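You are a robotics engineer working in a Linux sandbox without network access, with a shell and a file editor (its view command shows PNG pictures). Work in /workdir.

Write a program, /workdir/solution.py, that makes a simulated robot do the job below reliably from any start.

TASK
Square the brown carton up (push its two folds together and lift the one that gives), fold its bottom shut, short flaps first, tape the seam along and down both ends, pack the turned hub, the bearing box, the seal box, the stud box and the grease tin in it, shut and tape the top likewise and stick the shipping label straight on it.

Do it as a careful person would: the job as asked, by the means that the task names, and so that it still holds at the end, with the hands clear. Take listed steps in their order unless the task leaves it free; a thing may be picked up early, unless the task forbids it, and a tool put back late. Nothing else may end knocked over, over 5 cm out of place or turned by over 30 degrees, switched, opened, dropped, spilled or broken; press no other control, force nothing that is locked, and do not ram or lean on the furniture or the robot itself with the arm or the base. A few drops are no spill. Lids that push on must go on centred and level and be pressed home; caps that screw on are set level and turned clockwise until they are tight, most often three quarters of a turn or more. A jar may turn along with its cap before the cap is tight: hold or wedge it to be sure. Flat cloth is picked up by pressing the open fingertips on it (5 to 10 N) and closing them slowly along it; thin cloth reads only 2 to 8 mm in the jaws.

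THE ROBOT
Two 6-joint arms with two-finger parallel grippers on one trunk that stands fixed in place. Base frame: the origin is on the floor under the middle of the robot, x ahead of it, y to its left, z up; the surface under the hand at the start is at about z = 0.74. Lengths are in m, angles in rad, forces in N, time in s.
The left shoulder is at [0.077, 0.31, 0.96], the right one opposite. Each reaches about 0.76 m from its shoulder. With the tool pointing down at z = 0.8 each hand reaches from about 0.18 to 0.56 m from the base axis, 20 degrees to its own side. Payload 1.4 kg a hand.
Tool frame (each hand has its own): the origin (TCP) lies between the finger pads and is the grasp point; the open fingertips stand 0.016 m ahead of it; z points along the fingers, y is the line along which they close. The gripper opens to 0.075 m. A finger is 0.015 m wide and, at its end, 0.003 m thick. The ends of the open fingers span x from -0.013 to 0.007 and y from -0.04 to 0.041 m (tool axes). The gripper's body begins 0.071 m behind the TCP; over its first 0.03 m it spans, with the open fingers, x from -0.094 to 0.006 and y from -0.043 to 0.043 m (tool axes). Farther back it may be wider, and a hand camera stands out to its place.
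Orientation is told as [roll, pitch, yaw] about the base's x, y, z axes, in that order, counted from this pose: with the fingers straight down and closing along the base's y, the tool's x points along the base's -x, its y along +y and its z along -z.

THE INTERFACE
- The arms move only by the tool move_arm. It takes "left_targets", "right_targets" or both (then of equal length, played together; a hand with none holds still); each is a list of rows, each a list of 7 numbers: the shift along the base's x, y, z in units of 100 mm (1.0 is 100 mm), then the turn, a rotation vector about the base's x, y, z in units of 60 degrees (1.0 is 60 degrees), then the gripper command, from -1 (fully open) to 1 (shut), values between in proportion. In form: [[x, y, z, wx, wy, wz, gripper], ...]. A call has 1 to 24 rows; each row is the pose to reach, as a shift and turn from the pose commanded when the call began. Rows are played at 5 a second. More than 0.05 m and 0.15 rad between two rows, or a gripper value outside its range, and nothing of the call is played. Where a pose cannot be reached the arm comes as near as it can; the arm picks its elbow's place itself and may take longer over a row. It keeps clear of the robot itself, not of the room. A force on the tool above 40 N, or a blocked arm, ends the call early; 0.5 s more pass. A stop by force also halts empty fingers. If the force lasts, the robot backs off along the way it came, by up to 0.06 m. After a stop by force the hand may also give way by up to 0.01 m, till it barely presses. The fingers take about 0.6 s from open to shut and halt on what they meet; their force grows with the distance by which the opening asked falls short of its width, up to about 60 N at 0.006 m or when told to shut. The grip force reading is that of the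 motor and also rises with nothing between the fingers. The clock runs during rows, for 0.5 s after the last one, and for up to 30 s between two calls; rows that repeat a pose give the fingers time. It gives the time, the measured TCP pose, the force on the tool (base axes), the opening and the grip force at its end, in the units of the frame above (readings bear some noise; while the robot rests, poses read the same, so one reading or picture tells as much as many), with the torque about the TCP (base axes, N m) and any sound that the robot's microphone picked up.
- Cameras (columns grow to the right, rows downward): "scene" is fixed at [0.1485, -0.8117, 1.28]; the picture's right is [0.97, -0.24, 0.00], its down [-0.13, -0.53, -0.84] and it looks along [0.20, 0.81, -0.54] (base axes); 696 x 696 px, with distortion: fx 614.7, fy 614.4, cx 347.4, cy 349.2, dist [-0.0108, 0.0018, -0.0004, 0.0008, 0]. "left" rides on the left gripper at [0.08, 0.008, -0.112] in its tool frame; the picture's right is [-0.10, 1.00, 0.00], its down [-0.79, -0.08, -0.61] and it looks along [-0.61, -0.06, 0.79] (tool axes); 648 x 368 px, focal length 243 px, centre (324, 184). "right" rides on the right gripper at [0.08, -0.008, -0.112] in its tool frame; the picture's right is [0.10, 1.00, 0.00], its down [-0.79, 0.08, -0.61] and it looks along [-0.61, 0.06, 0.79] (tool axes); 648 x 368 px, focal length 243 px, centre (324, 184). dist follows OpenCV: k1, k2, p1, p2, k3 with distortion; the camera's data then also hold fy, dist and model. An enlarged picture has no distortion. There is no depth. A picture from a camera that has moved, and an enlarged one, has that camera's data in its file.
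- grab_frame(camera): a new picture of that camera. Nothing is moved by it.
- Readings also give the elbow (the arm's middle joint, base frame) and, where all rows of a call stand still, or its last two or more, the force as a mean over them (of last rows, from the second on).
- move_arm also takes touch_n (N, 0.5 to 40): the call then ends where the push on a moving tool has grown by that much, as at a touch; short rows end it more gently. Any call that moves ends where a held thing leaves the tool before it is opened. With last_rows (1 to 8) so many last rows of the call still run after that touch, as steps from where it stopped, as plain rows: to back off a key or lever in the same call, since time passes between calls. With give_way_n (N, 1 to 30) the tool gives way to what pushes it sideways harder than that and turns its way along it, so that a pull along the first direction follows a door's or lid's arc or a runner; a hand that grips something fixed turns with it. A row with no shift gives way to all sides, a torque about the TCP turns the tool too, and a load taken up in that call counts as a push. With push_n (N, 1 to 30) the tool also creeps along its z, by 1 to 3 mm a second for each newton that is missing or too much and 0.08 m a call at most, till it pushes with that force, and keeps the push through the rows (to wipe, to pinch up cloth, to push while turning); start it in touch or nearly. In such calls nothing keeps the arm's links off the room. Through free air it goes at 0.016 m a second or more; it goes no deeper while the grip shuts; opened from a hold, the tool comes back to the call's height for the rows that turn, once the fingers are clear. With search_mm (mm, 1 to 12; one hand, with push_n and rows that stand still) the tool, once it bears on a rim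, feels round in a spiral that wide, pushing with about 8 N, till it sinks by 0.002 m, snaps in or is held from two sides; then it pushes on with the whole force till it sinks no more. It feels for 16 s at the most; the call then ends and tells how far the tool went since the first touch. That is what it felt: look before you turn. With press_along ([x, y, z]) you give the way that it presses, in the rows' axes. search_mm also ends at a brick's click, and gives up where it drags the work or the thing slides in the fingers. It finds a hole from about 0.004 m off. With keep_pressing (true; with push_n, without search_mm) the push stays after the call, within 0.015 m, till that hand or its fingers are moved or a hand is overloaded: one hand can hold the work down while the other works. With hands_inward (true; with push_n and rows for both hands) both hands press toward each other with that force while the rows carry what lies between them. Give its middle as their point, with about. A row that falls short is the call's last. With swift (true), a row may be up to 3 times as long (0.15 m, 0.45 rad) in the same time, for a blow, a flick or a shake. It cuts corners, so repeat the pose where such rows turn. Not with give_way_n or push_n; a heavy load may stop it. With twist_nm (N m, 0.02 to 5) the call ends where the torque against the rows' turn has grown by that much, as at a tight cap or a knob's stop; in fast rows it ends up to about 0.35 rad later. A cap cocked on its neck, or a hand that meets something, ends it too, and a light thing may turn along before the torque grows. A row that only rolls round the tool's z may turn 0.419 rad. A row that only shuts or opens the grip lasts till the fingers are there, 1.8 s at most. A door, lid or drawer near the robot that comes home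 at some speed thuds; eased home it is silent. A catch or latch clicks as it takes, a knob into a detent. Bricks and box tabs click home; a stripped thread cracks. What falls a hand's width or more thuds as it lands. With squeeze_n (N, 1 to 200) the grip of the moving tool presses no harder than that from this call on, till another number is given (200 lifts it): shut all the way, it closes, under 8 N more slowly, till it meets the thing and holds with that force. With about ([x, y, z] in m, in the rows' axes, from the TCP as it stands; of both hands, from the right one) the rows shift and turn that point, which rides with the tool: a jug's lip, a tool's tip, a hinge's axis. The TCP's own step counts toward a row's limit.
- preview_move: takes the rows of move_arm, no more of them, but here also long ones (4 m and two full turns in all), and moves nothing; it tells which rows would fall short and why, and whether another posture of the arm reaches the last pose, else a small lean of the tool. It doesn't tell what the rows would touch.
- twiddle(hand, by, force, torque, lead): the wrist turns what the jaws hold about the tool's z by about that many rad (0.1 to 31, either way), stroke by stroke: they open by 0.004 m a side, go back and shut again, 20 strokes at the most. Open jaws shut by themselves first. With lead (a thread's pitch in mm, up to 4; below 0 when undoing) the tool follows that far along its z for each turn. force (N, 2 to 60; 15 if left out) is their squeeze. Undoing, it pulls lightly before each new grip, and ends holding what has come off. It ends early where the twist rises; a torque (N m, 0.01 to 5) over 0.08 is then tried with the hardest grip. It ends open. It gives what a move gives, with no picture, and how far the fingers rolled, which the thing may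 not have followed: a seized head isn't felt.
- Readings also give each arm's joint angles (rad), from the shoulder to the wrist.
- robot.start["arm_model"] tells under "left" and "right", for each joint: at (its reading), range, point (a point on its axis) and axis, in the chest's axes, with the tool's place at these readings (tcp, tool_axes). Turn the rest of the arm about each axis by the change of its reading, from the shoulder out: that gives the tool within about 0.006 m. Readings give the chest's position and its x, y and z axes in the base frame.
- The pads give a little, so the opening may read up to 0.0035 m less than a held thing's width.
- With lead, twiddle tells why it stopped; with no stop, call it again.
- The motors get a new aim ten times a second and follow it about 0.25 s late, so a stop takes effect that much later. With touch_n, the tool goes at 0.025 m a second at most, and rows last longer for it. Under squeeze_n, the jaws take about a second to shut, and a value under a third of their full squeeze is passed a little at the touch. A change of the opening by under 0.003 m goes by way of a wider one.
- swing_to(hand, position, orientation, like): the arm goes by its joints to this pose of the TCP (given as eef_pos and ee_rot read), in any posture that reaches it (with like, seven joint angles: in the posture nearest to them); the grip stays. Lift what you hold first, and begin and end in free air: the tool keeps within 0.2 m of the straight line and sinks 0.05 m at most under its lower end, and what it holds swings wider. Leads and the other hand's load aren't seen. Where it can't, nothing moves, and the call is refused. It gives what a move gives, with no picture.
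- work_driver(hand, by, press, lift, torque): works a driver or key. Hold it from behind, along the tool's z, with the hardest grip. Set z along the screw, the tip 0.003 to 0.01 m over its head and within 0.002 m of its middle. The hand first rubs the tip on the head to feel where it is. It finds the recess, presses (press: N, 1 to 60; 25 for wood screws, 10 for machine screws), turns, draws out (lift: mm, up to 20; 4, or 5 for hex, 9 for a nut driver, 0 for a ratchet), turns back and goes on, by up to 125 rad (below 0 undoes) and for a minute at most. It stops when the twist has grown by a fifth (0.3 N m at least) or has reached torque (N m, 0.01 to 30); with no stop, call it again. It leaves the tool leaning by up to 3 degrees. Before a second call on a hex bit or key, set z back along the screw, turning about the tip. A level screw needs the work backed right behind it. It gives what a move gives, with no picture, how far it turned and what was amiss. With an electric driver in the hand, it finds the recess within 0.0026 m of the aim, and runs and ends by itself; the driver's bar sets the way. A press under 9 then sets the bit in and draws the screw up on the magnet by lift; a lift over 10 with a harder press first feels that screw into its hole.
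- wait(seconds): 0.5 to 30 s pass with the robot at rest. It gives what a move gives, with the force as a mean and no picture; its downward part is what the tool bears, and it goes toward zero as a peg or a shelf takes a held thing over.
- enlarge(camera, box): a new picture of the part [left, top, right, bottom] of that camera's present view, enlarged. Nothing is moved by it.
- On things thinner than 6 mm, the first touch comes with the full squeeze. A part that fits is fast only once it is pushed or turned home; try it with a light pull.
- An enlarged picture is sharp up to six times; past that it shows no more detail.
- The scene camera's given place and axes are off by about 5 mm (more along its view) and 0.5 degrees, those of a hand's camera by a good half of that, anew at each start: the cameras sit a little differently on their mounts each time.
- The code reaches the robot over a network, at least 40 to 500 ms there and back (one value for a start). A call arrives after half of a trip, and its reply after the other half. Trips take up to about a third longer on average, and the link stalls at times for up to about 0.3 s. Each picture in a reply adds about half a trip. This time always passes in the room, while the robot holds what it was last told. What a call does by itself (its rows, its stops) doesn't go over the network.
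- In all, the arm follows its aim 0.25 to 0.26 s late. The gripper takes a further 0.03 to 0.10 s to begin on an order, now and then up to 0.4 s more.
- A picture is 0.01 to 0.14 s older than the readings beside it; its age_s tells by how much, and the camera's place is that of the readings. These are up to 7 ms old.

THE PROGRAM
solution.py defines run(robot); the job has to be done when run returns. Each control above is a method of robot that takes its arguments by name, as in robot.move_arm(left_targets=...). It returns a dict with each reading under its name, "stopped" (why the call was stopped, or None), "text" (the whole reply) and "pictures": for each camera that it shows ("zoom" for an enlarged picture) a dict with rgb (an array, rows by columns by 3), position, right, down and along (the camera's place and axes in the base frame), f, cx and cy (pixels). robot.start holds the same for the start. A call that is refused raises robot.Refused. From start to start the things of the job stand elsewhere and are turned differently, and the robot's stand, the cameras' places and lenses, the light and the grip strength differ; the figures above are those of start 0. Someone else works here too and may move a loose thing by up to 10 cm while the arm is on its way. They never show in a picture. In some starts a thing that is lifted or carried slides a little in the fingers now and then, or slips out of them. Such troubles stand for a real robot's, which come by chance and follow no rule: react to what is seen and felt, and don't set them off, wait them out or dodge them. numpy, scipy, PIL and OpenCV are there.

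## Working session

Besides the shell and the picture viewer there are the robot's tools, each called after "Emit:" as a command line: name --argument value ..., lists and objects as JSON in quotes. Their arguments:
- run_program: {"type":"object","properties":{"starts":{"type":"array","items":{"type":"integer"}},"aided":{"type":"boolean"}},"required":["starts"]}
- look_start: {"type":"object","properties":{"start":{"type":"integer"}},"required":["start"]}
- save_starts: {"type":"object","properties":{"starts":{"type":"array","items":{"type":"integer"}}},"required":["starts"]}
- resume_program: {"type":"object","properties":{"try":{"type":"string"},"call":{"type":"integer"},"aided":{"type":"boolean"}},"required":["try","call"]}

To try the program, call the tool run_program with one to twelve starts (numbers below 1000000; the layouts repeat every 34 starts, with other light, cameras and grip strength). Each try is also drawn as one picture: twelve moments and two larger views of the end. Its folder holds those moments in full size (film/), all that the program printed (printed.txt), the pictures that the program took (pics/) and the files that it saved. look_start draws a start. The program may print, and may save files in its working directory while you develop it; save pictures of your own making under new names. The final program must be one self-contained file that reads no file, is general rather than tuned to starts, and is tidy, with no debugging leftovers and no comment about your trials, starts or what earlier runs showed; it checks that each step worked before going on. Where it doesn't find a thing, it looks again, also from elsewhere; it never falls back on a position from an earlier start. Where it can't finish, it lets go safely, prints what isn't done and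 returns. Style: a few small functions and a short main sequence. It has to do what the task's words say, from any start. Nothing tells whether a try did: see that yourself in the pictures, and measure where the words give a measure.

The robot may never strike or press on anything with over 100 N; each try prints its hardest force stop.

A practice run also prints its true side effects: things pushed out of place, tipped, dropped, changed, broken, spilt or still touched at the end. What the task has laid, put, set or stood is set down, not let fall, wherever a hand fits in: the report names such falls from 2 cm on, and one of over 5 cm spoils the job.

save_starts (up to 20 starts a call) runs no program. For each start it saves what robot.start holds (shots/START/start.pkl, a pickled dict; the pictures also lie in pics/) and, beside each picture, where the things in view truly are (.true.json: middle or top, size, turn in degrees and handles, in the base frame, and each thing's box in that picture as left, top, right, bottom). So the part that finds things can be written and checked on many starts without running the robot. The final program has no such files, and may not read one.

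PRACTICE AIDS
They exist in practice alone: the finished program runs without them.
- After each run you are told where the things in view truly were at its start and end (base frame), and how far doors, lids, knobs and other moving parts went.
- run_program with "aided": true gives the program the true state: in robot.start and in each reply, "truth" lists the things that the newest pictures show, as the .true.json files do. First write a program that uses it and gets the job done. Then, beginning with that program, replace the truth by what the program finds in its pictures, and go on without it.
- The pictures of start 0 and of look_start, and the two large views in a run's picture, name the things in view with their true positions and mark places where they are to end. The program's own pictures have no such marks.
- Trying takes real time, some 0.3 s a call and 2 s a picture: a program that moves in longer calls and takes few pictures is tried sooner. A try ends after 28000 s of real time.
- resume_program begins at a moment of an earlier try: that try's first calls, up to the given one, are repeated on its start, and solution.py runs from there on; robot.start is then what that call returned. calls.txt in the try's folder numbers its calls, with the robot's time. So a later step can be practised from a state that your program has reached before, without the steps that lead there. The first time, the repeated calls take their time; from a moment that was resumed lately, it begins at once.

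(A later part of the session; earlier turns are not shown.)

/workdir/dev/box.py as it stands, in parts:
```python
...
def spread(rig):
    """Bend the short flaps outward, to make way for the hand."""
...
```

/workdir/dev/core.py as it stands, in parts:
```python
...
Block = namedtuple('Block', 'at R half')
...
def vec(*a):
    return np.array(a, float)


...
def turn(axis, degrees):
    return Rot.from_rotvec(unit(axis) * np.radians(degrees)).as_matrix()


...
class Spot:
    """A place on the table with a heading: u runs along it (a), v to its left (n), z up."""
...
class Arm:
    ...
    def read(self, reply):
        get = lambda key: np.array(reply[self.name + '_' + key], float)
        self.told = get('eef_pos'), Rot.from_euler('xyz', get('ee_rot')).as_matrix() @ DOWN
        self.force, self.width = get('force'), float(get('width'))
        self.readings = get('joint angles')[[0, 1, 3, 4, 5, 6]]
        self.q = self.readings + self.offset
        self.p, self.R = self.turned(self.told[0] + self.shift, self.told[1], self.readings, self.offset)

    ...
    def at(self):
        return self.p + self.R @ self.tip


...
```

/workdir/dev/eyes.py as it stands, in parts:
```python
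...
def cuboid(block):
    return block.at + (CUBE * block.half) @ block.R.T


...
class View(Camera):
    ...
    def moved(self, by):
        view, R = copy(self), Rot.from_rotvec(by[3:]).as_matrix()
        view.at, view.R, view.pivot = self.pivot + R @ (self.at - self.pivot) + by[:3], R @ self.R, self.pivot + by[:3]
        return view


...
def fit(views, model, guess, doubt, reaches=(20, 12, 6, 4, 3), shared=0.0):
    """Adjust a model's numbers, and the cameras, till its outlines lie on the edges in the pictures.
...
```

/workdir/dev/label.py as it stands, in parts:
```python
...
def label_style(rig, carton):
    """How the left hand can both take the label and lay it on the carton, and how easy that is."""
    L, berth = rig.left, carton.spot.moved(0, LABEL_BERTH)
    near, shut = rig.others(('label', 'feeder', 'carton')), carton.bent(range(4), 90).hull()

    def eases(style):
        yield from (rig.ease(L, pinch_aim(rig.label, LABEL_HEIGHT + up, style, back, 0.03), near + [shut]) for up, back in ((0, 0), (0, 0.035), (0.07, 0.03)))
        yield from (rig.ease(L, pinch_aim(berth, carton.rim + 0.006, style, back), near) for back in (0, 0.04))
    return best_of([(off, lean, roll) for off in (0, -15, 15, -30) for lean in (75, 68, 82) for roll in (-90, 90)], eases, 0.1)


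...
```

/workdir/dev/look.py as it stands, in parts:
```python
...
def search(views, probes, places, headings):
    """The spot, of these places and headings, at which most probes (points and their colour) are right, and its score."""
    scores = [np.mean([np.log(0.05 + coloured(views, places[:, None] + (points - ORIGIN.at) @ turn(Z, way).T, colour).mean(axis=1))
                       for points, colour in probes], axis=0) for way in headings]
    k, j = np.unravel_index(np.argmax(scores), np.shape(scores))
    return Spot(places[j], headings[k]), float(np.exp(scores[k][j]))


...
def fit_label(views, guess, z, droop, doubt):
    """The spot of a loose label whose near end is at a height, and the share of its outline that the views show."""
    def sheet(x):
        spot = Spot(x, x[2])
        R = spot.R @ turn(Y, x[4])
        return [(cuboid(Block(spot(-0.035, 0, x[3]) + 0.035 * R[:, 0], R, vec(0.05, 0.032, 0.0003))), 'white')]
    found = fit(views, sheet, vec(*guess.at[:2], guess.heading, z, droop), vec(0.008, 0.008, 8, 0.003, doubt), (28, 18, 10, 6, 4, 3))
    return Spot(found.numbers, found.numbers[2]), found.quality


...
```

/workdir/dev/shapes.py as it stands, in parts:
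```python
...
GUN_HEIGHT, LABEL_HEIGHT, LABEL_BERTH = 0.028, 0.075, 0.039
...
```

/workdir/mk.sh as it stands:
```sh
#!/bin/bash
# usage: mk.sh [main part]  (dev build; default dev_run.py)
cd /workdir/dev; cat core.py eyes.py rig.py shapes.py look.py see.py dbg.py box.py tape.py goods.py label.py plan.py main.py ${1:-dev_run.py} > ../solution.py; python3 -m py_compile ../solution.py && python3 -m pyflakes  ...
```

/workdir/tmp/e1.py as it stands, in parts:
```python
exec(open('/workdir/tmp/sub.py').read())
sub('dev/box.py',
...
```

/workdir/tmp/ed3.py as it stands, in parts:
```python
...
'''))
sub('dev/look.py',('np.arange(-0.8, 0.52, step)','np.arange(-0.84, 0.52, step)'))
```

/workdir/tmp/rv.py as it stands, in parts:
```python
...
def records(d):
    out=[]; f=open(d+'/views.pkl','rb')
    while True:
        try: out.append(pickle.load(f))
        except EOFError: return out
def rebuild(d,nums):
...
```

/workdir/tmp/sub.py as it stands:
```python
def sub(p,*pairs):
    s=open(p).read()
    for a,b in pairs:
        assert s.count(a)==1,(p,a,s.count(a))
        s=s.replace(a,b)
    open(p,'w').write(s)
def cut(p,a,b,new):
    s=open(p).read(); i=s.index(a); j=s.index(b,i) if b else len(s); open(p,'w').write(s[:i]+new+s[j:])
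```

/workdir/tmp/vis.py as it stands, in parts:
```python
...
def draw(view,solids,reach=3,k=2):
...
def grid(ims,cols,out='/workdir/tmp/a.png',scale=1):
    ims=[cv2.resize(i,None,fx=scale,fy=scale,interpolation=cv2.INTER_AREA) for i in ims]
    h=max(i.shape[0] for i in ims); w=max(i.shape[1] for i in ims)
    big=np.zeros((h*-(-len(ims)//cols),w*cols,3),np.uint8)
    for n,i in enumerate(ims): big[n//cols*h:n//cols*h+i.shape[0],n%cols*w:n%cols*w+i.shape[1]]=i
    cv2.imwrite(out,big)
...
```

```bash
cd /workdir; cat tmp/rv.py tmp/vis.py; cat dev/eyes.py | sed -n 1,243p
```

```text
exec(open('/workdir/tmp/vis.py').read())
log=lambda *a:print(*a)
def records(d):
    out=[]; f=open(d+'/views.pkl','rb')
    while True:
        try: out.append(pickle.load(f))
        except EOFError: return out
def rebuild(d,nums):
    class Rb: start=pickle.load(open(d+'/start.pkl','rb'))
    rig=Rig(Rb); views=[]
    for name,pic,holder,reply,errors,held,c,T in records(d):
        if int(name.split('_')[0]) not in nums: continue
        rig.eyes.errors=0*errors; rig.eyes.learn(errors,[]); rig.note(reply)
        for a,h in zip(rig.arms,held): a.held=h
        pic=dict(pic,rgb=cv2.imread('%s/pics/%s.png'%(d,name))[:,:,::-1].copy())
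        views.append(rig.eyes.view(pic,{'left':rig.left,'right':rig.right}.get(holder)))
        carton=c and Carton(Spot(c[0],c[1]),*c[2:])
    return rig,views,carton,T
import sys,pickle,os,json,time,glob
for f in ('core','eyes','rig','shapes','look','see'): exec(open('/workdir/dev/%s.py'%f).read())
np.set_printoptions(precision=3,suppress=True,linewidth=200)
def draw(view,solids,reach=3,k=2):
    im=cv2.resize(view.rgb[:,:,::-1],None,fx=k,fy=k,interpolation=cv2.INTER_CUBIC)
    hulls=[ConvexHull(p) for p,_ in solids]
    mix,pixel,normal,inner,outer=contour(view,solids,hulls)
    _,found,_,clear=find_edges(view,solids,hulls,reach)
    for p,f,c in zip(pixel,found,clear):
        ok=c>.3 and np.linalg.norm(p-f)<1.5
        cv2.circle(im,tuple(int(v*8) for v in ((p+.5)*k-.5)),10,(0,255,0) if ok else (0,0,255),-1,cv2.LINE_AA,3)
    return im
def grid(ims,cols,out='/workdir/tmp/a.png',scale=1):
    ims=[cv2.resize(i,None,fx=scale,fy=scale,interpolation=cv2.INTER_AREA) for i in ims]
    h=max(i.shape[0] for i in ims); w=max(i.shape[1] for i in ims)
    big=np.zeros((h*-(-len(ims)//cols),w*cols,3),np.uint8)
    for n,i in enumerate(ims): big[n//cols*h:n//cols*h+i.shape[0],n%cols*w:n%cols*w+i.shape[1]]=i
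    cv2.imwrite(out,big)
def loadpic(png):
    d=json.load(open(png[:-4]+'.json')); d['rgb']=cv2.imread(png)[:,:,::-1].copy(); return d
TABLE_TINT = vec(-0.185, 0.225)
Fit = namedtuple('Fit', 'numbers spread quality errors moves')
CAMERA_DOUBT = np.r_[np.tile([0.012, 0.015, 0.02, 0.04, 0.03, 0.05] + [0.003] * 3 + [0.0015] * 3 + [0.004] * 3, 2), [0.006] * 3, [0.009] * 3]
CUBE = np.array([(x, y, z) for x in (-1, 1) for y in (-1, 1) for z in (-1, 1)], float)
BALL = np.array([v / np.linalg.norm(v) for v in np.mgrid[-1:2, -1:2, -1:2].reshape(3, -1).T if v.any()])
FINGER = np.array([(0.008, -0.002, 0.019), (-0.012, -0.002, 0.019), (0.008, 0.005, 0.019), (0.008, -0.002, -0.07),
                   (0.008, 0.028, -0.05), (-0.075, -0.002, -0.065), (-0.075, 0.03, -0.065)])
PALM = Block(vec(-0.044, 0, -0.085), np.eye(3), vec(0.052, 0.056, 0.018))


def ramp(value, low, high):
    return np.clip((value - low) / (high - low), 0, 1)


def cuboid(block):
    return block.at + (CUBE * block.half) @ block.R.T


def drum(spot, radius, low, high, u=0.0, v=0.0):
    """The corners of an upright cylinder."""
    return np.array([spot(u + radius * c, v + radius * s, z) for s, c in map(sincos, range(0, 360, 20)) for z in (low, high)])


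def log_colours(camera):
    """Each pixel's brightness, and its red and blue against its green."""
    logs = np.log(cv2.GaussianBlur(camera.rgb.astype(np.float32), (0, 0), 0.6) + 4)
    return np.dstack([logs.mean(axis=2), logs[..., ::2] - logs[..., 1:2]])


def colour_cast(camera):
    """How far a camera's brightness and colours are off, judged by the bluer parts of the table."""
    pixels = camera.project(np.mgrid[0.36:0.56:0.01, -0.8:0.3:0.01, TABLE:1].reshape(3, -1).T).astype(int)
    columns, rows = pixels[((pixels > 0) & (pixels < camera.rgb.shape[1::-1])).all(axis=1)].T
    colours = log_colours(camera)[rows, columns]
    return np.median(colours[np.argsort(colours @ (0, 1, -1))[:len(colours) // 2]], axis=0) - (0, *TABLE_TINT)


class View(Camera):
    """A picture sorted by colour, with the part that the robot leaves open and the ways its camera may be off."""

    def __init__(self, picture, cast, pivot, basis, doubt):
        super().__init__(picture)
        self.pivot, self.basis, self.doubt = pivot, basis, np.repeat(doubt, 3)
        colours = log_colours(self) - np.float32(cast)
        bluish = (np.abs(colours[..., 1:] - TABLE_TINT) < 0.11).all(axis=2) & (colours[..., 0] > -0.8)
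        if bluish.mean() > 0.02:
            colours -= np.median(colours[bluish], axis=0) - (0, *TABLE_TINT)
        self.light, self.tint, self.maps = colours[..., 0], colours[..., 1:], {}
        self.open = np.pad(np.ones_like(self.light)[3:-3, 3:-3], 3)

    def hide(self, points):
        """Leave out what lies behind the hull of these points."""
        points = points[(points - self.at) @ self.R[:, 2] > 0.02]
        if len(points) > 2:
            cv2.fillConvexPoly(self.open, cv2.convexHull(self.project(points).astype(np.int32)), 0)

    def share(self, colour):
        """How surely each pixel has this colour."""
        if colour not in self.maps:
            self.maps[colour] = COLOURS[colour](*np.moveaxis(self.tint, 2, 0), self.light).astype(np.float32)
        return self.maps[colour]

    def sees(self, points):
        return sample(self.open, self.project(points)) * ((points - self.at) @ self.R[:, 2] > 0.03)

    def moved(self, by):
        view, R = copy(self), Rot.from_rotvec(by[3:]).as_matrix()
        view.at, view.R, view.pivot = self.pivot + R @ (self.at - self.pivot) + by[:3], R @ self.R, self.pivot + by[:3]
        return view


def hued(hue, spread, strength):
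    def share(red, blue, light):
        off = np.abs((np.degrees(np.arctan2(blue, red)) - hue + 180) % 360 - 180)
        return ramp(off, spread + 6, spread - 6) * ramp(np.hypot(red, blue), 0.6 * strength, 1.4 * strength)
    return share


def table_like(red, blue, light):
    return ramp(np.hypot(red - 1.1 * TABLE_TINT[0], blue - 1.1 * TABLE_TINT[1]), 0.24, 0.12)


COLOURS = {'brown': hued(-52, 22, 0.18), 'red': hued(-5, 20, 0.45), 'yellow': hued(-80, 10, 0.5),
           'green': hued(-145, 25, 0.3), 'blue': hued(130, 20, 0.58), 'table': table_like,
           'thing': lambda *pixel: 1 - table_like(*pixel),
           'white': lambda red, blue, light: ramp(np.hypot(red, blue), 0.22, 0.12) * ramp(light, 0.15, 0.5),
           'grey': lambda red, blue, light: ramp(np.hypot(red, blue), 0.2, 0.1) * ramp(light, -0.7, -0.4),
           'dark': lambda red, blue, light: ramp(light, -0.05, -0.4)}


def first_hits(eye, rays, hulls):
    """Which hull each ray meets first (-1 for none), and how far along it."""
    depths = np.full((len(hulls) + 1, len(rays)), 1e3)
    for k, hull in enumerate(hulls):
        slope = rays @ hull.equations[:, :3].T + 1e-12
        depth = -(hull.equations @ np.r_[eye, 1]) / slope
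        enter, leave = np.where(slope < 0, depth, 0).max(axis=1), np.where(slope > 0, depth, 1e3).min(axis=1)
        depths[k + 1] = np.where(np.maximum(enter, 0) < leave, enter, 2e3)
    return depths.argmin(axis=0) - 1, depths.min(axis=0)


def contour(view, solids, hulls, spacing=0.006):
    """Points on the visible outlines of solids: as mixes of all corners, with pixel, normal and what lies to each side."""
    corners = np.vstack([points for points, _ in solids])
    rows, first = [], 0
    for k, hull in enumerate(hulls):
        front = hull.equations @ np.r_[view.at, 1] > 0
        for face, side in zip(*np.nonzero(front[:, None] & ~front[hull.neighbors])):
            i, j = np.delete(hull.simplices[face], side) + first
            if np.cross(corners[i] - view.at, corners[j] - view.at) @ (hull.points.mean(axis=0) - view.at) < 0:
                i, j = j, i
            count = int(np.linalg.norm(corners[i] - corners[j]) / spacing + 0.3)
            rows += [(k, i, j, (step + 0.5) / count) for step in range(count)]
        first += len(hull.points)
    own, i, j, part = np.reshape(rows, (-1, 4)).T
    mix = np.eye(len(corners))[i.astype(int)] * (1 - part[:, None]) + np.eye(len(corners))[j.astype(int)] * part[:, None]
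    points = mix @ corners
    pixel = view.project(points)
    along = view.project(points + 0.01 * (corners[j.astype(int)] - corners[i.astype(int)])) - pixel
    normal = along[:, ::-1] * (1, -1) / (np.linalg.norm(along, axis=1, keepdims=True) + 1e-9)
    seen = view.sees(points) > 0.5
    if not seen.any():
        return mix[seen], pixel[seen], normal[seen], own[seen], own[seen]
    mix, pixel, normal, own = mix[seen], pixel[seen], normal[seen], own[seen]
    inner, near = first_hits(view.at, view.rays(pixel - 0.05 * normal), hulls)
    outer, far = first_hits(view.at, view.rays(pixel + 2.5 * normal), hulls)
    colours = np.array([colour for _, colour in solids] + ['none'])
    seen = (inner == own) & (far > near + np.where(colours[inner] == colours[outer], 0.012, -0.001))
    return mix[seen], pixel[seen], normal[seen], inner[seen], outer[seen]


def sample(image, pixels):
    return map_coordinates(image, (pixels[..., 1], pixels[..., 0]), order=1, mode='nearest', prefilter=False)


def find_edges(view, solids, hulls, reach):
    """For points on the outlines, where the picture has the edge that belongs there, and how clearly."""
    mix, pixel, normal, inner, outer = contour(view, solids, hulls)
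    if not len(mix):
        return mix, pixel, normal, np.zeros(0)
    steps = np.arange(-reach - 3, reach + 3.1, 0.5)
    lines = pixel[:, None] + steps[:, None] * normal[:, None]
    drop = lambda values: uniform_filter1d(values[:, :-6] - values[:, 6:], 5, axis=1)
    colours = np.array([colour for _, colour in solids] + ['none'])
    clear = 0.6 * ramp(np.abs(drop(sample(view.light, lines))), 0.03, 0.3) * (reach < 7)
    for colour in set(colours[inner]):
        outline = (colours[inner] == colour) & (colours[outer] != colour)
        if outline.any():
            clear[outline] = drop(sample(view.share(colour), lines[outline]))
    clear, steps = clear * sample(view.open, lines)[:, 3:-3], steps[3:-3]
    best = (clear * (1 - 0.35 * np.abs(steps / reach))).argmax(axis=1)
    peak = np.maximum(clear - 0.7 * clear[np.arange(len(best)), best, None], 0) * (np.abs(steps - steps[best, None]) < 2.6)
    offset = peak @ steps / (peak.sum(axis=1) + 1e-9)
    return mix, pixel + offset[:, None] * normal, normal, ramp(clear[np.arange(len(best)), best], 0.15, 0.6)


def fit(views, model, guess, doubt, reaches=(20, 12, 6, 4, 3), shared=0.0):
    """Adjust a model's numbers, and the cameras, till its outlines lie on the edges in the pictures.

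    Gives the numbers, their spread, the share of the outline that was found and the cameras' shared errors."""
    count = len(guess)
    lift = np.hstack([np.vstack([view.basis for view in views]) * shared,
                      np.diag(np.concatenate([view.doubt for view in views]))]).reshape(len(views), 6, -1)
    x = np.zeros(count + lift.shape[2])
    for reach in reaches:
        numbers, moves = guess + doubt * x[:count], lift @ x[count:]
        solids = model(numbers)
        hulls = [ConvexHull(points) for points, _ in solids]
        edges = [find_edges(view.moved(move), solids, hulls, reach) for view, move in zip(views, moves)]
        clear = np.concatenate([edge[3] for edge in edges])

        def misses(solids, moves):
            corners = np.vstack([points for points, _ in solids])
            return np.concatenate([((view.moved(move).project(mix @ corners) - found) * normal).sum(axis=1)
                                   for view, move, (mix, found, normal, _) in zip(views, moves, edges)])

        miss = misses(solids, moves)
        by_number = [(misses(model(numbers + step), moves) - miss) * 100 for step in np.diag(doubt) / 100]
        by_move = [(misses(solids, moves + step) - miss) * 1e4 for step in np.eye(6) / 1e4]
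        by_move = np.einsum('kn,nkj->jn', by_move, np.repeat(lift, [len(edge[3]) for edge in edges], axis=0))
        slope, step = np.vstack([*by_number, by_move]), np.zeros(len(x))
        for width in np.geomspace(reach, reach / 4, 6):
            weight = clear / (1 + ((miss + step @ slope) / width) ** 2) ** 2 / (2 + reach ** 2 / 4)
            spread = np.linalg.inv((slope * weight) @ slope.T + np.eye(len(x)))
            step = -spread @ ((slope * weight) @ miss + x)
        x = x + step
    slack = [max(2, 0.002 * view.K[0, 0] / np.linalg.norm(solids[0][0][0] - view.at)) for view in views]
    found = clear * (np.abs(miss + step @ slope) < np.repeat(slack, [len(edge[3]) for edge in edges]))
    return Fit(guess + doubt * x[:count], doubt * np.sqrt(np.diag(spread)[:count]), found.sum() / (len(found) + 10),
               shared * x[count:count + len(CAMERA_DOUBT)], lift @ x[count:])


class Eyes:
    """The three cameras, with what is known of their errors: each arm's joints and mount, and the fixed one's place."""

    def __init__(self, robot, arms):
        self.robot, self.arms, self.errors = robot, arms, np.zeros(len(CAMERA_DOUBT))
        self.usual = {arm: arm.levers(arm.solve(vec(0.38, arm.shoulder[1] / 2, 0.88), facing(0, 10))[0])[0] for arm in arms}
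        cameras = {name: Camera(picture) for name, picture in robot.start['pictures'].items()}
        self.scene, self.casts = cameras['scene'], {name: colour_cast(camera) for name, camera in cameras.items()}

    def view(self, picture, holder=None):
        basis, at = np.zeros((6, len(self.errors))), np.array(picture['position'], float)
        if holder:
            (pivot, R), (shifts, turns), none = holder.told, holder.levers(holder.q), np.zeros((3, 3))
            first = 15 * self.arms.index(holder)
            basis[:, first:first + 15] = np.block([[shifts - self.usual[holder], np.eye(3), R, np.cross(R.T, pivot - at).T],
                                                   [turns, none, none, R]])
            view = View(picture, self.casts[holder.name], pivot, basis, vec(0.0015, 0.006) * (1 + 0.5 * holder.load[0] + 0.3 * np.linalg.norm(holder.aim.push)))
            for side in (1, -1):
                view.hide(pivot + (FINGER * (1, side, 1) + side * holder.width / 2 * Y) @ R.T)
            view.hide(pivot + cuboid(PALM) @ R.T)
        else:
            basis[:, 30:] = np.eye(6)
            view = View(picture, self.casts['scene'], at, basis, (0.0005, 0.0005))
        view = view.moved(basis @ self.errors)
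        for arm in self.arms:
            balls = arm.held if arm is holder else arm.balls(arm.q, jaws(arm.width))
            for ball in np.c_[arm.p + balls[:, :3] @ arm.R.T, balls[:, 3]] if arm is holder else balls:
                view.hide(ball[:3] + 1.1 * ball[3] * BALL)
        return view

    def hand(self, arm):
        return self.view(self.robot.grab_frame(camera=arm.name)['pictures'][arm.name], arm)

    def fixed(self):
        return self.view(self.robot.grab_frame(camera='scene')['pictures']['scene'])

    def close_up(self, at, size=0.5):
        """The fixed camera's view of a place, enlarged."""
        whole = vec(*self.scene.rgb.shape[1::-1])
        half = np.minimum(whole / whole.max() * size / 2 * self.scene.K[0, 0] / np.linalg.norm(at - self.scene.at), whole / 2)
        middle = np.clip(self.scene.project(at), half, whole - half)
        box = [int(v) for v in (*(middle - half), *(middle + half))]
        return self.view(self.robot.enlarge(camera='scene', box=box)['pictures']['zoom'])

    def learn(self, errors, views):
        """Take over newly found errors; gives the views set right."""
        self.errors = self.errors + errors
        for k, arm in enumerate(self.arms):
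            arm.offset = self.errors[15 * k:15 * k + 6]
            arm.shift = self.errors[15 * k + 6:15 * k + 9] - self.usual[arm] @ arm.offset
        return [view.moved(view.basis @ errors) for view in views]
```

```bash
cd /workdir; cat > tmp/g8.py <<'EOF'
exec(open('/workdir/tmp/rv.py').read())
import re
def fit_label2(views, guess, z, droop, doubt, skew, rolld):
    def sheet(x):
        spot = Spot(x, x[2])
        R = spot.R @ turn(Y, x[4]) @ turn(X, x[5])
        return [(cuboid(Block(spot(-0.035, 0, x[3]) + 0.035 * R[:, 0], R, vec(0.05, 0.032, 0.0003))), 'white')]
    found = fit(views, sheet, vec(*guess.at[:2], guess.heading, z, droop, skew), vec(0.008, 0.008, 8, 0.003, doubt, rolld), (28, 18, 10, 6, 4, 3))
    return found, sheet(found.numbers)
ims=[]
for d in ('063_start144','068_start270','068_start267','068_start265','068_start254'):
    d='runs/'+d; L=open(d+'/trace.txt').read().split('\n')
    i=[k for k,l in enumerate(L) if l.startswith('note held label')][0]
    pinch=eval(re.search(r'\(.*\)',[l for l in L if l.startswith('note pinch')][0]).group(0))
    recs=[r for r in records(d) if 'shipping label' in r[-1] and r[-1]['shipping label']['centre'][2]>.85 and len(r[5][0])==0 and r[2]=='right']
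    num=int(recs[0][0].split('_')[0]); 
    rig,views,c,T=rebuild(d,[num-1,num]); t=T['shipping label']
    berth=c.spot.moved(0,LABEL_BERTH); z=c.rim+.055
    print(d,pinch,num,t['centre'],t['yaw'],t['tilt'],'true rel',round((t['yaw']+90-berth.heading+90)%180-90,1))
    for skew,rd in ((0,.01),(0,8),(-pinch[0]/3,3),(pinch[0]/3,3)):
        f,s=fit_label2(views,berth,z,26,8,skew,rd); print('   ',skew,rd,'q%.2f'%f.quality,'rel %.1f'%(f.numbers[2]-berth.heading),f.numbers[4:].round(1),f.spread[2].round(1))
        if rd==8 and len(ims)<4: ims+= [draw(v,s,k=1) for v in views]
grid(ims,2)
EOF
OMP_NUM_THREADS=1 python3 tmp/g8.py
```

```text
runs/063_start144 (-30, 68, 90) 999 [0.503, -0.136, 0.835] -135.0 0 true rel -3.8
    0 0.01 q0.04 rel 1.9 [31. -0.] 1.6
    0 8 q0.04 rel 1.2 [30.4  1.2] 1.2
    10.0 3 q0.04 rel 4.6 [29.3 10.7] 1.3
    -10.0 3 q0.03 rel 0.1 [ 39.8 -11.3] 1.6
runs/068_start270 (-30, 68, 90) 1043 [0.495, -0.12, 0.835] -141.0 0 true rel -5.8
    0 0.01 q0.63 rel 0.3 [30.8 -0. ] 0.7
    0 8 q0.86 rel -0.2 [28.  10.8] 0.8
    10.0 3 q0.85 rel -0.3 [27.9 11. ] 0.9
    -10.0 3 q0.60 rel -0.1 [31.8 -9.9] 0.9
runs/068_start267 (0, 75, -90) 993 [0.447, -0.178, 0.835] -141.0 0 true rel 0.4
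    0 0.01 q0.72 rel -0.9 [27.8  0. ] 0.7
    0 8 q0.72 rel -0.6 [28.   0.5] 0.8
    0.0 3 q0.72 rel -0.6 [28.   0.5] 0.8
    0.0 3 q0.72 rel -0.6 [28.   0.5] 0.8
runs/068_start265 (0, 68, -90) 1100 [0.437, -0.195, 0.836] -141.0 0 true rel 0.6
    0 0.01 q0.80 rel -2.6 [31.6  0. ] 0.9
    0 8 q0.80 rel -2.5 [31.7  0.7] 0.9
    0.0 3 q0.79 rel -2.5 [31.6  0.6] 0.9
    0.0 3 q0.79 rel -2.5 [31.6  0.6] 0.9
runs/068_start254 (0, 68, -90) 830 [0.444, -0.162, 0.835] -141.0 0 true rel 0.4
    0 0.01 q0.61 rel -0.7 [33.  0.] 0.8
    0 8 q0.59 rel -0.6 [33.8  0.6] 0.9
    0.0 3 q0.59 rel -0.7 [33.7  0.5] 0.9
    0.0 3 q0.59 rel -0.7 [33.7  0.5] 0.9
```

```bash
cd /workdir; python3 - <<'EOF'
exec(open('/workdir/tmp/sub.py').read())
sub('dev/look.py',("R = spot.R @ turn(Y, x[4])","R = spot.R @ turn(X, x[5]) @ turn(Y, x[4])"),
("z, droop), vec(0.008, 0.008, 8, 0.003, doubt)","z, droop, 0), vec(0.008, 0.008, 8, 0.003, doubt, doubt)"))
sub('dev/label.py',("for roll in (-90, 90)], eases, 0.1)","for roll in (-90, 90)], eases, 0.07)"))
sub('tmp/g8.py',("turn(Y, x[4]) @ turn(X, x[5])","turn(X, x[5]) @ turn(Y, x[4])"),("((0,.01),(0,8),(-pinch[0]/3,3),(pinch[0]/3,3))","((0,8),)"))
EOF
OMP_NUM_THREADS=1 python3 tmp/g8.py; cat dev/tape.py
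```

```text
runs/063_start144 (-30, 68, 90) 999 [0.503, -0.136, 0.835] -135.0 0 true rel -3.8
    0 8 q0.04 rel 1.6 [30.9  1.2] 1.4
runs/068_start270 (-30, 68, 90) 1043 [0.495, -0.12, 0.835] -141.0 0 true rel -5.8
    0 8 q0.86 rel -5.2 [28.3  9.3] 0.7
runs/068_start267 (0, 75, -90) 993 [0.447, -0.178, 0.835] -141.0 0 true rel 0.4
    0 8 q0.72 rel -0.9 [28.   0.5] 0.7
runs/068_start265 (0, 68, -90) 1100 [0.437, -0.195, 0.836] -141.0 0 true rel 0.6
    0 8 q0.80 rel -2.9 [31.7  0.6] 0.9
runs/068_start254 (0, 68, -90) 830 [0.444, -0.162, 0.835] -141.0 0 true rel 0.4
    0 8 q0.59 rel -1.0 [33.8  0.5] 0.7


GUN_BALLS = np.array([(0.037 + 0.03 * c, 0.0085 + 0.03 * s, 0, 0.03) for s, c in map(sincos, range(0, 360, 45))]
                     + [(0.1415, -0.0505, z, 0.014) for z in (-0.014, 0.014)] + [(0.115, -0.025, 0, 0.027)]
                     + [(u, -0.017, 0, 0.018) for u in (-0.138, -0.11, -0.08, -0.05)])
ROLLER, GUN_MASS = vec(0.1415, -0.0505, 0), vec(0.03, 0, 0)
Grasp = namedtuple('Grasp', 'at R')
REVERSED = Grasp(vec(-0.057, -0.017, 0), facing(0, 15, 180))
LIFTED = Grasp(REVERSED.at - (0.008, 0, 0.007), REVERSED.R)
TOWING = [Grasp(vec(u, -0.017, 0), turn(X, -tilt) @ facing(way, lean)) for u, way, lean, tilt in (
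    (-0.07, 0, 30, 0), (-0.09, 0, 35, 0), (-0.11, 0, 40, 0), (-0.12, 0, 44, 8), (-0.12, 0, 44, 16), (-0.12, 0, 44, 24),
    (-0.09, 0, 10, 0), (-0.09, 0, 10, 20), (-0.09, 0, 30, -20), (-0.08, 180, 0, 0), (-0.08, 180, 25, 0), (-0.08, 180, 20, 20), (-0.08, 180, 20, -20))]
ROLLER_WAY = ((0.165, -0.055, 90), (0.1, 0.016, 90), (0, 0.012, 85), (-0.075, 0.012, 40), (-0.13, 0.012, 25), (-0.12, -0.036, 25), (-0.175, -0.02, 70))


def grasp_aim(gun, grasp, up=0.0):
    return Aim(gun(*grasp.at[:2], GUN_HEIGHT + up), gun.R @ grasp.R, OPEN)


def gun_balls(gun):
    return np.c_[gun(0, 0, GUN_HEIGHT) + GUN_BALLS[:, :3] @ gun.R.T, GUN_BALLS[:, 3]]


def hold_gun(rig, grasp):
    """From now on the right arm's aims place the roller."""
    rig.grasp, local = grasp, lambda p: (p - grasp.at) @ grasp.R
    rig.right.work_with(local(ROLLER), (4.2, local(GUN_MASS)), np.c_[local(GUN_BALLS[:, :3]), GUN_BALLS[:, 3]])


def drooping(degrees):
    """The grasp after the gun has slid down in the fingers and turned by so much."""
    faced = turn(Y, -degrees)
    return Grasp(REVERSED.at + faced @ Z * np.interp(degrees, (8, 17), (-0.003, 0.018)), faced @ REVERSED.R)


def gun_droop(rig):
    """Roughly by how many degrees the gun has slid down in the fingers: the roll's red core then looks smaller from the hand."""
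    R = rig.right
    held, R.held = R.held, R.held[:0]
    view, R.held = rig.eyes.hand(R), held
    outlines = cv2.findContours(np.uint8(view.open * view.share('red') > 0.5), cv2.RETR_EXTERNAL, cv2.CHAIN_APPROX_SIMPLE)[0]
    wide, high = max((cv2.boundingRect(outline)[2:] for outline in outlines), default=(1, 1))
    radius = min(wide ** 2 / (8 * high) + high / 2, 0.75 * wide) / view.K[0, 0]
    log('gun in hand %.3f' % radius, true_pitch(R.R @ REVERSED.R.T))  # DEV
    return np.interp(radius, (0.18, 0.31, 0.38), (58, 17, 0))


def check_droop(rig):
    if gun_droop(rig) > 8:
        raise Upset('the tape gun has slid in the hand')


def grip_gun(rig, grasp):
    """Close the right hand on the lying gun's handle."""
    R, before = rig.right, rig.gun
    R.work_with(np.zeros(3))
    rig.arrive({R: grasp_aim(before, grasp, 0.08)}, 'tape gun', lambda: see_gun(rig, before).off(before) > 0.025)
    rig.gun_home = rig.gun_home or rig.gun
    for up in (0.03, 0.0):
        rig.follow({R: [grasp_aim(rig.gun, grasp, up)]}, speed=0.1)
        rig.settle(R, within=0.002)
    rig.go(R, grip=SHUT, hold=3)
    if not 0.012 < R.width < 0.03:
        raise Upset('the tape gun is not in the hand')


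def release_gun(rig, spot):
    R = rig.right
    rig.go(R, grip=OPEN, hold=2)
    rig.shift(R, 0.08 * Z)
    R.work_with(FINGERTIP)
    see_gun(rig, spot)


def take_gun(rig):
    grip_gun(rig, REVERSED)
    hold_gun(rig, LIFTED)
    rig.blocks = {name: block for name, block in rig.blocks.items() if name not in ('roll', 'handle')}
    rig.shift(rig.right, 0.07 * Z, speed=0.1)
    check_droop(rig)


def lay_gun(rig, spot):
    """Set the gun down flat and let go; if it droops, the table turns it level."""
    R, droop = rig.right, gun_droop(rig)
    lying = lambda up: grasp_aim(spot, REVERSED, up)._replace(grip=SHUT)
    hold_gun(rig, drooping(droop))
    R.work_with(np.zeros(3), R.load, R.held)
    rig.travel({R: lying(0.05 + 0.2 * sincos(droop)[0])})
    rig.follow({R: [lying(0.025)]}, speed=0.08)
    rig.steer(R, X, Y)
    rig.follow({R: [lying(0.0)]}, speed=0.05)
    R.work_with(np.zeros(3))
    rig.grasp = None
    rig.go(R, speed=0.05, spin=0.2)
    release_gun(rig, spot)


def tow_way(rig, goal):
    """The grasp that slides the gun to a goal, or else to a stop from which another grasp does; that spot, and the ease."""
    near = rig.others(('roll', 'handle'))

    def hold(start, end):
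        aims = lambda grasp: (grasp_aim(start.toward(end, share), grasp, up) for up in (0, 0.08) for share in (0, 1, 0.5))
        return rig.easiest(rig.right, TOWING, aims, near, 0.1)

    def eases(stop):
        yield 10 * gap(gun_balls(stop), rig.others(('table', 'roll', 'handle'))) - 0.1
        yield from (hold(*leg)[1] for leg in ((rig.gun, stop), (stop, goal)))
    stop = goal
    if hold(rig.gun, goal)[1] < 0:
        stops = [Spot((rig.low[0] + x, y), rig.gun.toward(goal, share).heading)
                 for y in np.arange(-0.7, -0.45, 0.04) for x in (0.1, 0.14, 0.07) for share in (0.5, 0.7, 0.3, 0.85)]
        stop = best_of([goal] + stops, eases, 0.05)[0]
    return stop, *hold(rig.gun, stop)


def tow_gun(rig, goal):
    """Slide the lying gun along the table by its handle."""
    R = rig.right
    R.work_with(np.zeros(3))
    goal, grasp, ease = tow_way(rig, goal)
    log('gun tow', grasp.at[0], ease, goal.at, goal.heading)  # DEV
    if ease < -0.2:
        raise Stuck('the tape gun is out of reach')
    grip_gun(rig, grasp)
    rig.follow({R: [grasp_aim(rig.gun.toward(goal, share), grasp)._replace(grip=SHUT) for share in (0.25, 0.5, 0.75, 1)]}, speed=0.08, spin=0.3)
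    rig.steer(R, X, Y)
    rig.go(R, hold=1)
    release_gun(rig, goal)


def gun_rest(rig):
    """A place far to the right where the gun can be taken both ways."""
    R, near = rig.right, rig.others(('table', 'carton', 'roll', 'handle'))

    def eases(spot):
        yield 10 * (spot(-0.1)[0] - rig.low[0]) + 0.1
        yield 10 * gap(gun_balls(spot), near + [rig.carton.hull()])
        yield from (rig.ease(R, grasp_aim(spot, grasp, up), near) for grasp in (REVERSED, TOWING[0]) for up in (0, 0.08))
    R.work_with(np.zeros(3))
    rests = [Spot((x, y), way) for y in np.arange(-0.72, -0.5, 0.02) for way in range(20, 80, 10) for x in rig.low[0] + vec(0.1, 0.07, 0.13)]
    rest, ease = best_of(rests, eases, 0.12)
    log('gun rest', rest.at, rest.heading, ease)  # DEV
    R.work_with(FINGERTIP)
    return rest


def move_gun(rig, spot):
    until(rig, 'move the tape gun', lambda: not rig.grasp and rig.gun.off(spot) < 0.025, lambda: (lay_gun if rig.grasp else tow_gun)(rig, spot), 8)


def roller_aim(rig, carton, u, z, dip, push=np.zeros(3)):
    """The aim for the roller at u along the seam and z over the top, the gun's head dipped by so many degrees; a low handle twists the wrist."""
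    twist, aside = turn(Z, np.interp(dip, (40, 80), (-1.5, 0))), np.interp(dip, (25, 85), (-0.007, 0.001))
    return Aim(carton.spot(u, aside, carton.rim + 0.002 + z), carton.spot.R @ twist @ turn(Y, dip) @ turn(X, 90) @ rig.grasp.R, SHUT, push)


def astride_aim(carton, up, width, press=0.0, back=0.0):
    """The aim for the left hand with a finger on each long flap."""
    return Aim(carton.spot(-0.075 - back, 0, carton.rim + 0.002 + up), facing(carton.spot.heading, 40), jaws(width), -press * Z)


def steadying_aim(carton, up=0.0, press=0.0, against=0.0):
    """The aim for the left hand on the far long flap, out of the gun's way."""
    return Aim(carton.spot(-0.035, 0.018, carton.rim + 0.002 + up), facing(carton.spot.heading - 60, 60, 45), SHUT, -press * Z - against * carton.spot.a)


def hold_flaps(rig):
    """Press both long flaps flat with the left hand, while the gun waits at the right end."""
    L, R = rig.arms
    carton = arrive(rig, {L: astride_aim(rig.carton, 0.085, 0.075), R: roller_aim(rig, rig.carton, LONG / 2 + 0.06, -0.035, 90)})
    rig.settle(L)
    for step in (((0.045, 0.075), (0.03, 0.075, 5), (0.022, 0.066, 9)), ((0.012, 0.052, 13),), ((0.002, 0.03, 16),) * 2):
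        rig.follow({L: [astride_aim(carton, *pose) for pose in step]}, speed=0.06)
    carton = see_carton(rig, carton.bent(LONGS, 89), carton)
    if min(carton.flaps[LONGS]) < 55 or L.at[2] > L.aim.at[2] + 0.009:
        raise Upset('the long flaps do not go down')


def run_tape(rig, aside):
    """Run the roller up one end, along the seam and down the other end, and cut the tape there."""
    L, R = rig.arms
    carton, box, end = rig.carton, rig.carton.spot, (LONG + BOARD) / 2 + 0.012
    a, height, track = box.a, carton.rim + 0.002, carton._replace(spot=box.moved(0, aside))

    def roll(poses, push, *free):
        for pose in poses:
            rig.follow({R: [roller_aim(rig, track, *pose, push)]}, speed=0.05, spin=0.4)
            rig.steer(R, box.n, *free)
            log('gun', ((R.at - box(0, 0, height)) @ box.R * 1000).round(), (R.force @ box.R).round(), rig.reply.get('heard', ''))  # DEV

    rig.follow({R: [roller_aim(rig, track, end + away, -0.055, 90) for away in (0.018, 0.01)]}, speed=0.06)
    check_droop(rig)
    log('gun at q0 [0 0 0] [0 0 0] err')  # DEV
    rig.settle(R, within=0.003)
    roll([(end, z, 90) for z in (-0.055, -0.035, -0.012)], -6 * a, Z)
    roll([(end, 0.004, 90), (end - 0.012, 0.016, 90)], -1.5 * a)
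    rig.follow({L: [astride_aim(carton, 0.002, 0.03, 13)]})
    roll([(end - 0.02, 0.012, 90)], -4 * Z, a)
    roll([(u, 0.012, 85) for u in (0.08, 0.055, 0.03, 0.0)], -8 * Z, a)
    shot(rig, 'half', box(0, 0, height), .35)  # DEV
    rig.follow({L: [astride_aim(carton, 0.005, 0.03), astride_aim(carton, 0.035, 0.03, 0, 0.01), Aim(box(-0.1, 0.09, height + 0.05), steadying_aim(carton).R),
                    Aim(box(-0.03, 0.12, height + 0.05), grip=SHUT)]}, speed=0.12)
    roll([(-0.025, 0.012, 70), (-0.05, 0.012, 55), (-0.075, 0.012, 40)], -8 * Z, a)
    roll([(-0.09, 0.012, 32), (-0.1, 0.012, 32)], -8 * Z, a)
    roll([(-0.1, 0.014, 28), (-end - 0.01, 0.012, 25)], 0 * a, a, Z)
    rig.follow({L: [steadying_aim(carton, 0.025)]}, speed=0.12)
    rig.settle(L, within=0.003)
    rig.follow({L: [steadying_aim(carton, 0, 15)]}, speed=0.05)
    shot(rig, 'steady', box(0, 0, height), .35)  # DEV
    roll([(-end - 0.01, -0.004, 25), (-end - 0.006, -0.014, 25)], 0 * a, a, Z)
    roll([(-end, -0.014, 25)], 3 * a, Z)
    rig.follow({L: [steadying_aim(carton, 0, 15, 3)]}, speed=0.05)
    roll([(-end, z, 25) for z in (-0.016, -0.028, -0.038)] + [(-end, -0.048, 33)], 7 * a, Z)
    shot(rig, 'finish', box(-end, 0, height), .25)  # DEV
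    roll([(-end, -0.056, 48), (-end - 0.004, -0.056, 58)], 4 * a, Z)
    rig.follow({L: [steadying_aim(carton, 0, 15)], R: [roller_aim(rig, track, -end - 0.01, -0.056, 62)]}, speed=0.05)
    roll([(-end - 0.03, -0.05, 65), (-end - 0.06, -0.02, 70), (-end - 0.06, 0.04, 70)], 0 * a)
    rig.follow({L: [steadying_aim(carton, 0.004), steadying_aim(carton, 0.05)]}, speed=0.1)
    see_carton(rig, carton.bent(LONGS, 90), carton.bent(LONGS, 50))


def is_taped(rig):
    """Whether the tape is seen along the seam and down both ends."""
    (L, R), box, top = rig.arms, rig.carton.spot, rig.carton.rim + 0.002
    rig.travel({L: Aim(box(-0.15, 0.07, top + 0.09), facing(box.heading - 20, 30), SHUT),
                R: Aim(box(0.17, -0.065, top + 0.11), facing(box.heading + 115, 20), SHUT)})
    shut = see_carton(rig, *(rig.carton.bent(LONGS, angle) for angle in (90, 50))).bent(LONGS, 90)
    views = [rig.eyes.close_up(box(0, 0, top), 0.35), rig.eyes.hand(L), rig.eyes.hand(R)]
    views += [aligned(view, shut.solids()) for view in views]
    log('shot', last_pic())  # DEV
    box = shut.spot
    stretches = [([box(u, 0, top) for u in np.linspace(-0.09, 0.09, 10)], Z)]
    stretches += [([box(end * (LONG + BOARD) / 2, 0, top - z) for z in (0.016, 0.026, 0.036)], end * box.a) for end in (1, -1)]
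    taped = min([taped_share(views, np.array(points), normal, box.n) for points, normal in stretches]) > 0.85
    if taped:
        note_carton(rig, shut)
    return taped


def tape(rig):
    def step():
        park(rig, rig.left)
        move_gun(rig, rig.gun_rest)
        fold_longs(rig)
        bring(rig, rig.taping)
        park(rig, rig.left)
        take_gun(rig)
        hold_flaps(rig)
        passes.append((0, 0, -0.01, 0.01)[len(passes) % 4])
        run_tape(rig, passes[-1])
        park(rig, rig.left)
        move_gun(rig, rig.gun_rest)
    passes = []
    until(rig, 'tape the seam', lambda: passes and not rig.grasp and is_taped(rig), step, 7)
```

```bash
cd /workdir; ./mk.sh; rm -rf old/dev_0500; cp -r dev old/dev_0500; cat sum.sh
```

```text
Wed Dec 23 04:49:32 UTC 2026
#!/bin/bash
# sum.sh starts...: compact trace of the last run of each start
cd /workdir; for s in "$@"; do d=$(ls -d runs/*start$s | tail -1); echo "--- $d"; grep -E "${G:-^(#|=|carry|fold|gun|lip|hook|note|shot|carton s|flat q|table|plan)|reach|heard|force|blocked|left the}" $d/trace.txt | grep -vE "${V:-^$}" | sed -E 's/hand out of reach, approached as far as the arm can://; s/np.float64//g' | cut -c1-${W:-150} | tail -${T:-200}; tail -${P:-3} $d/printed.txt | cut -c1-200; done
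```

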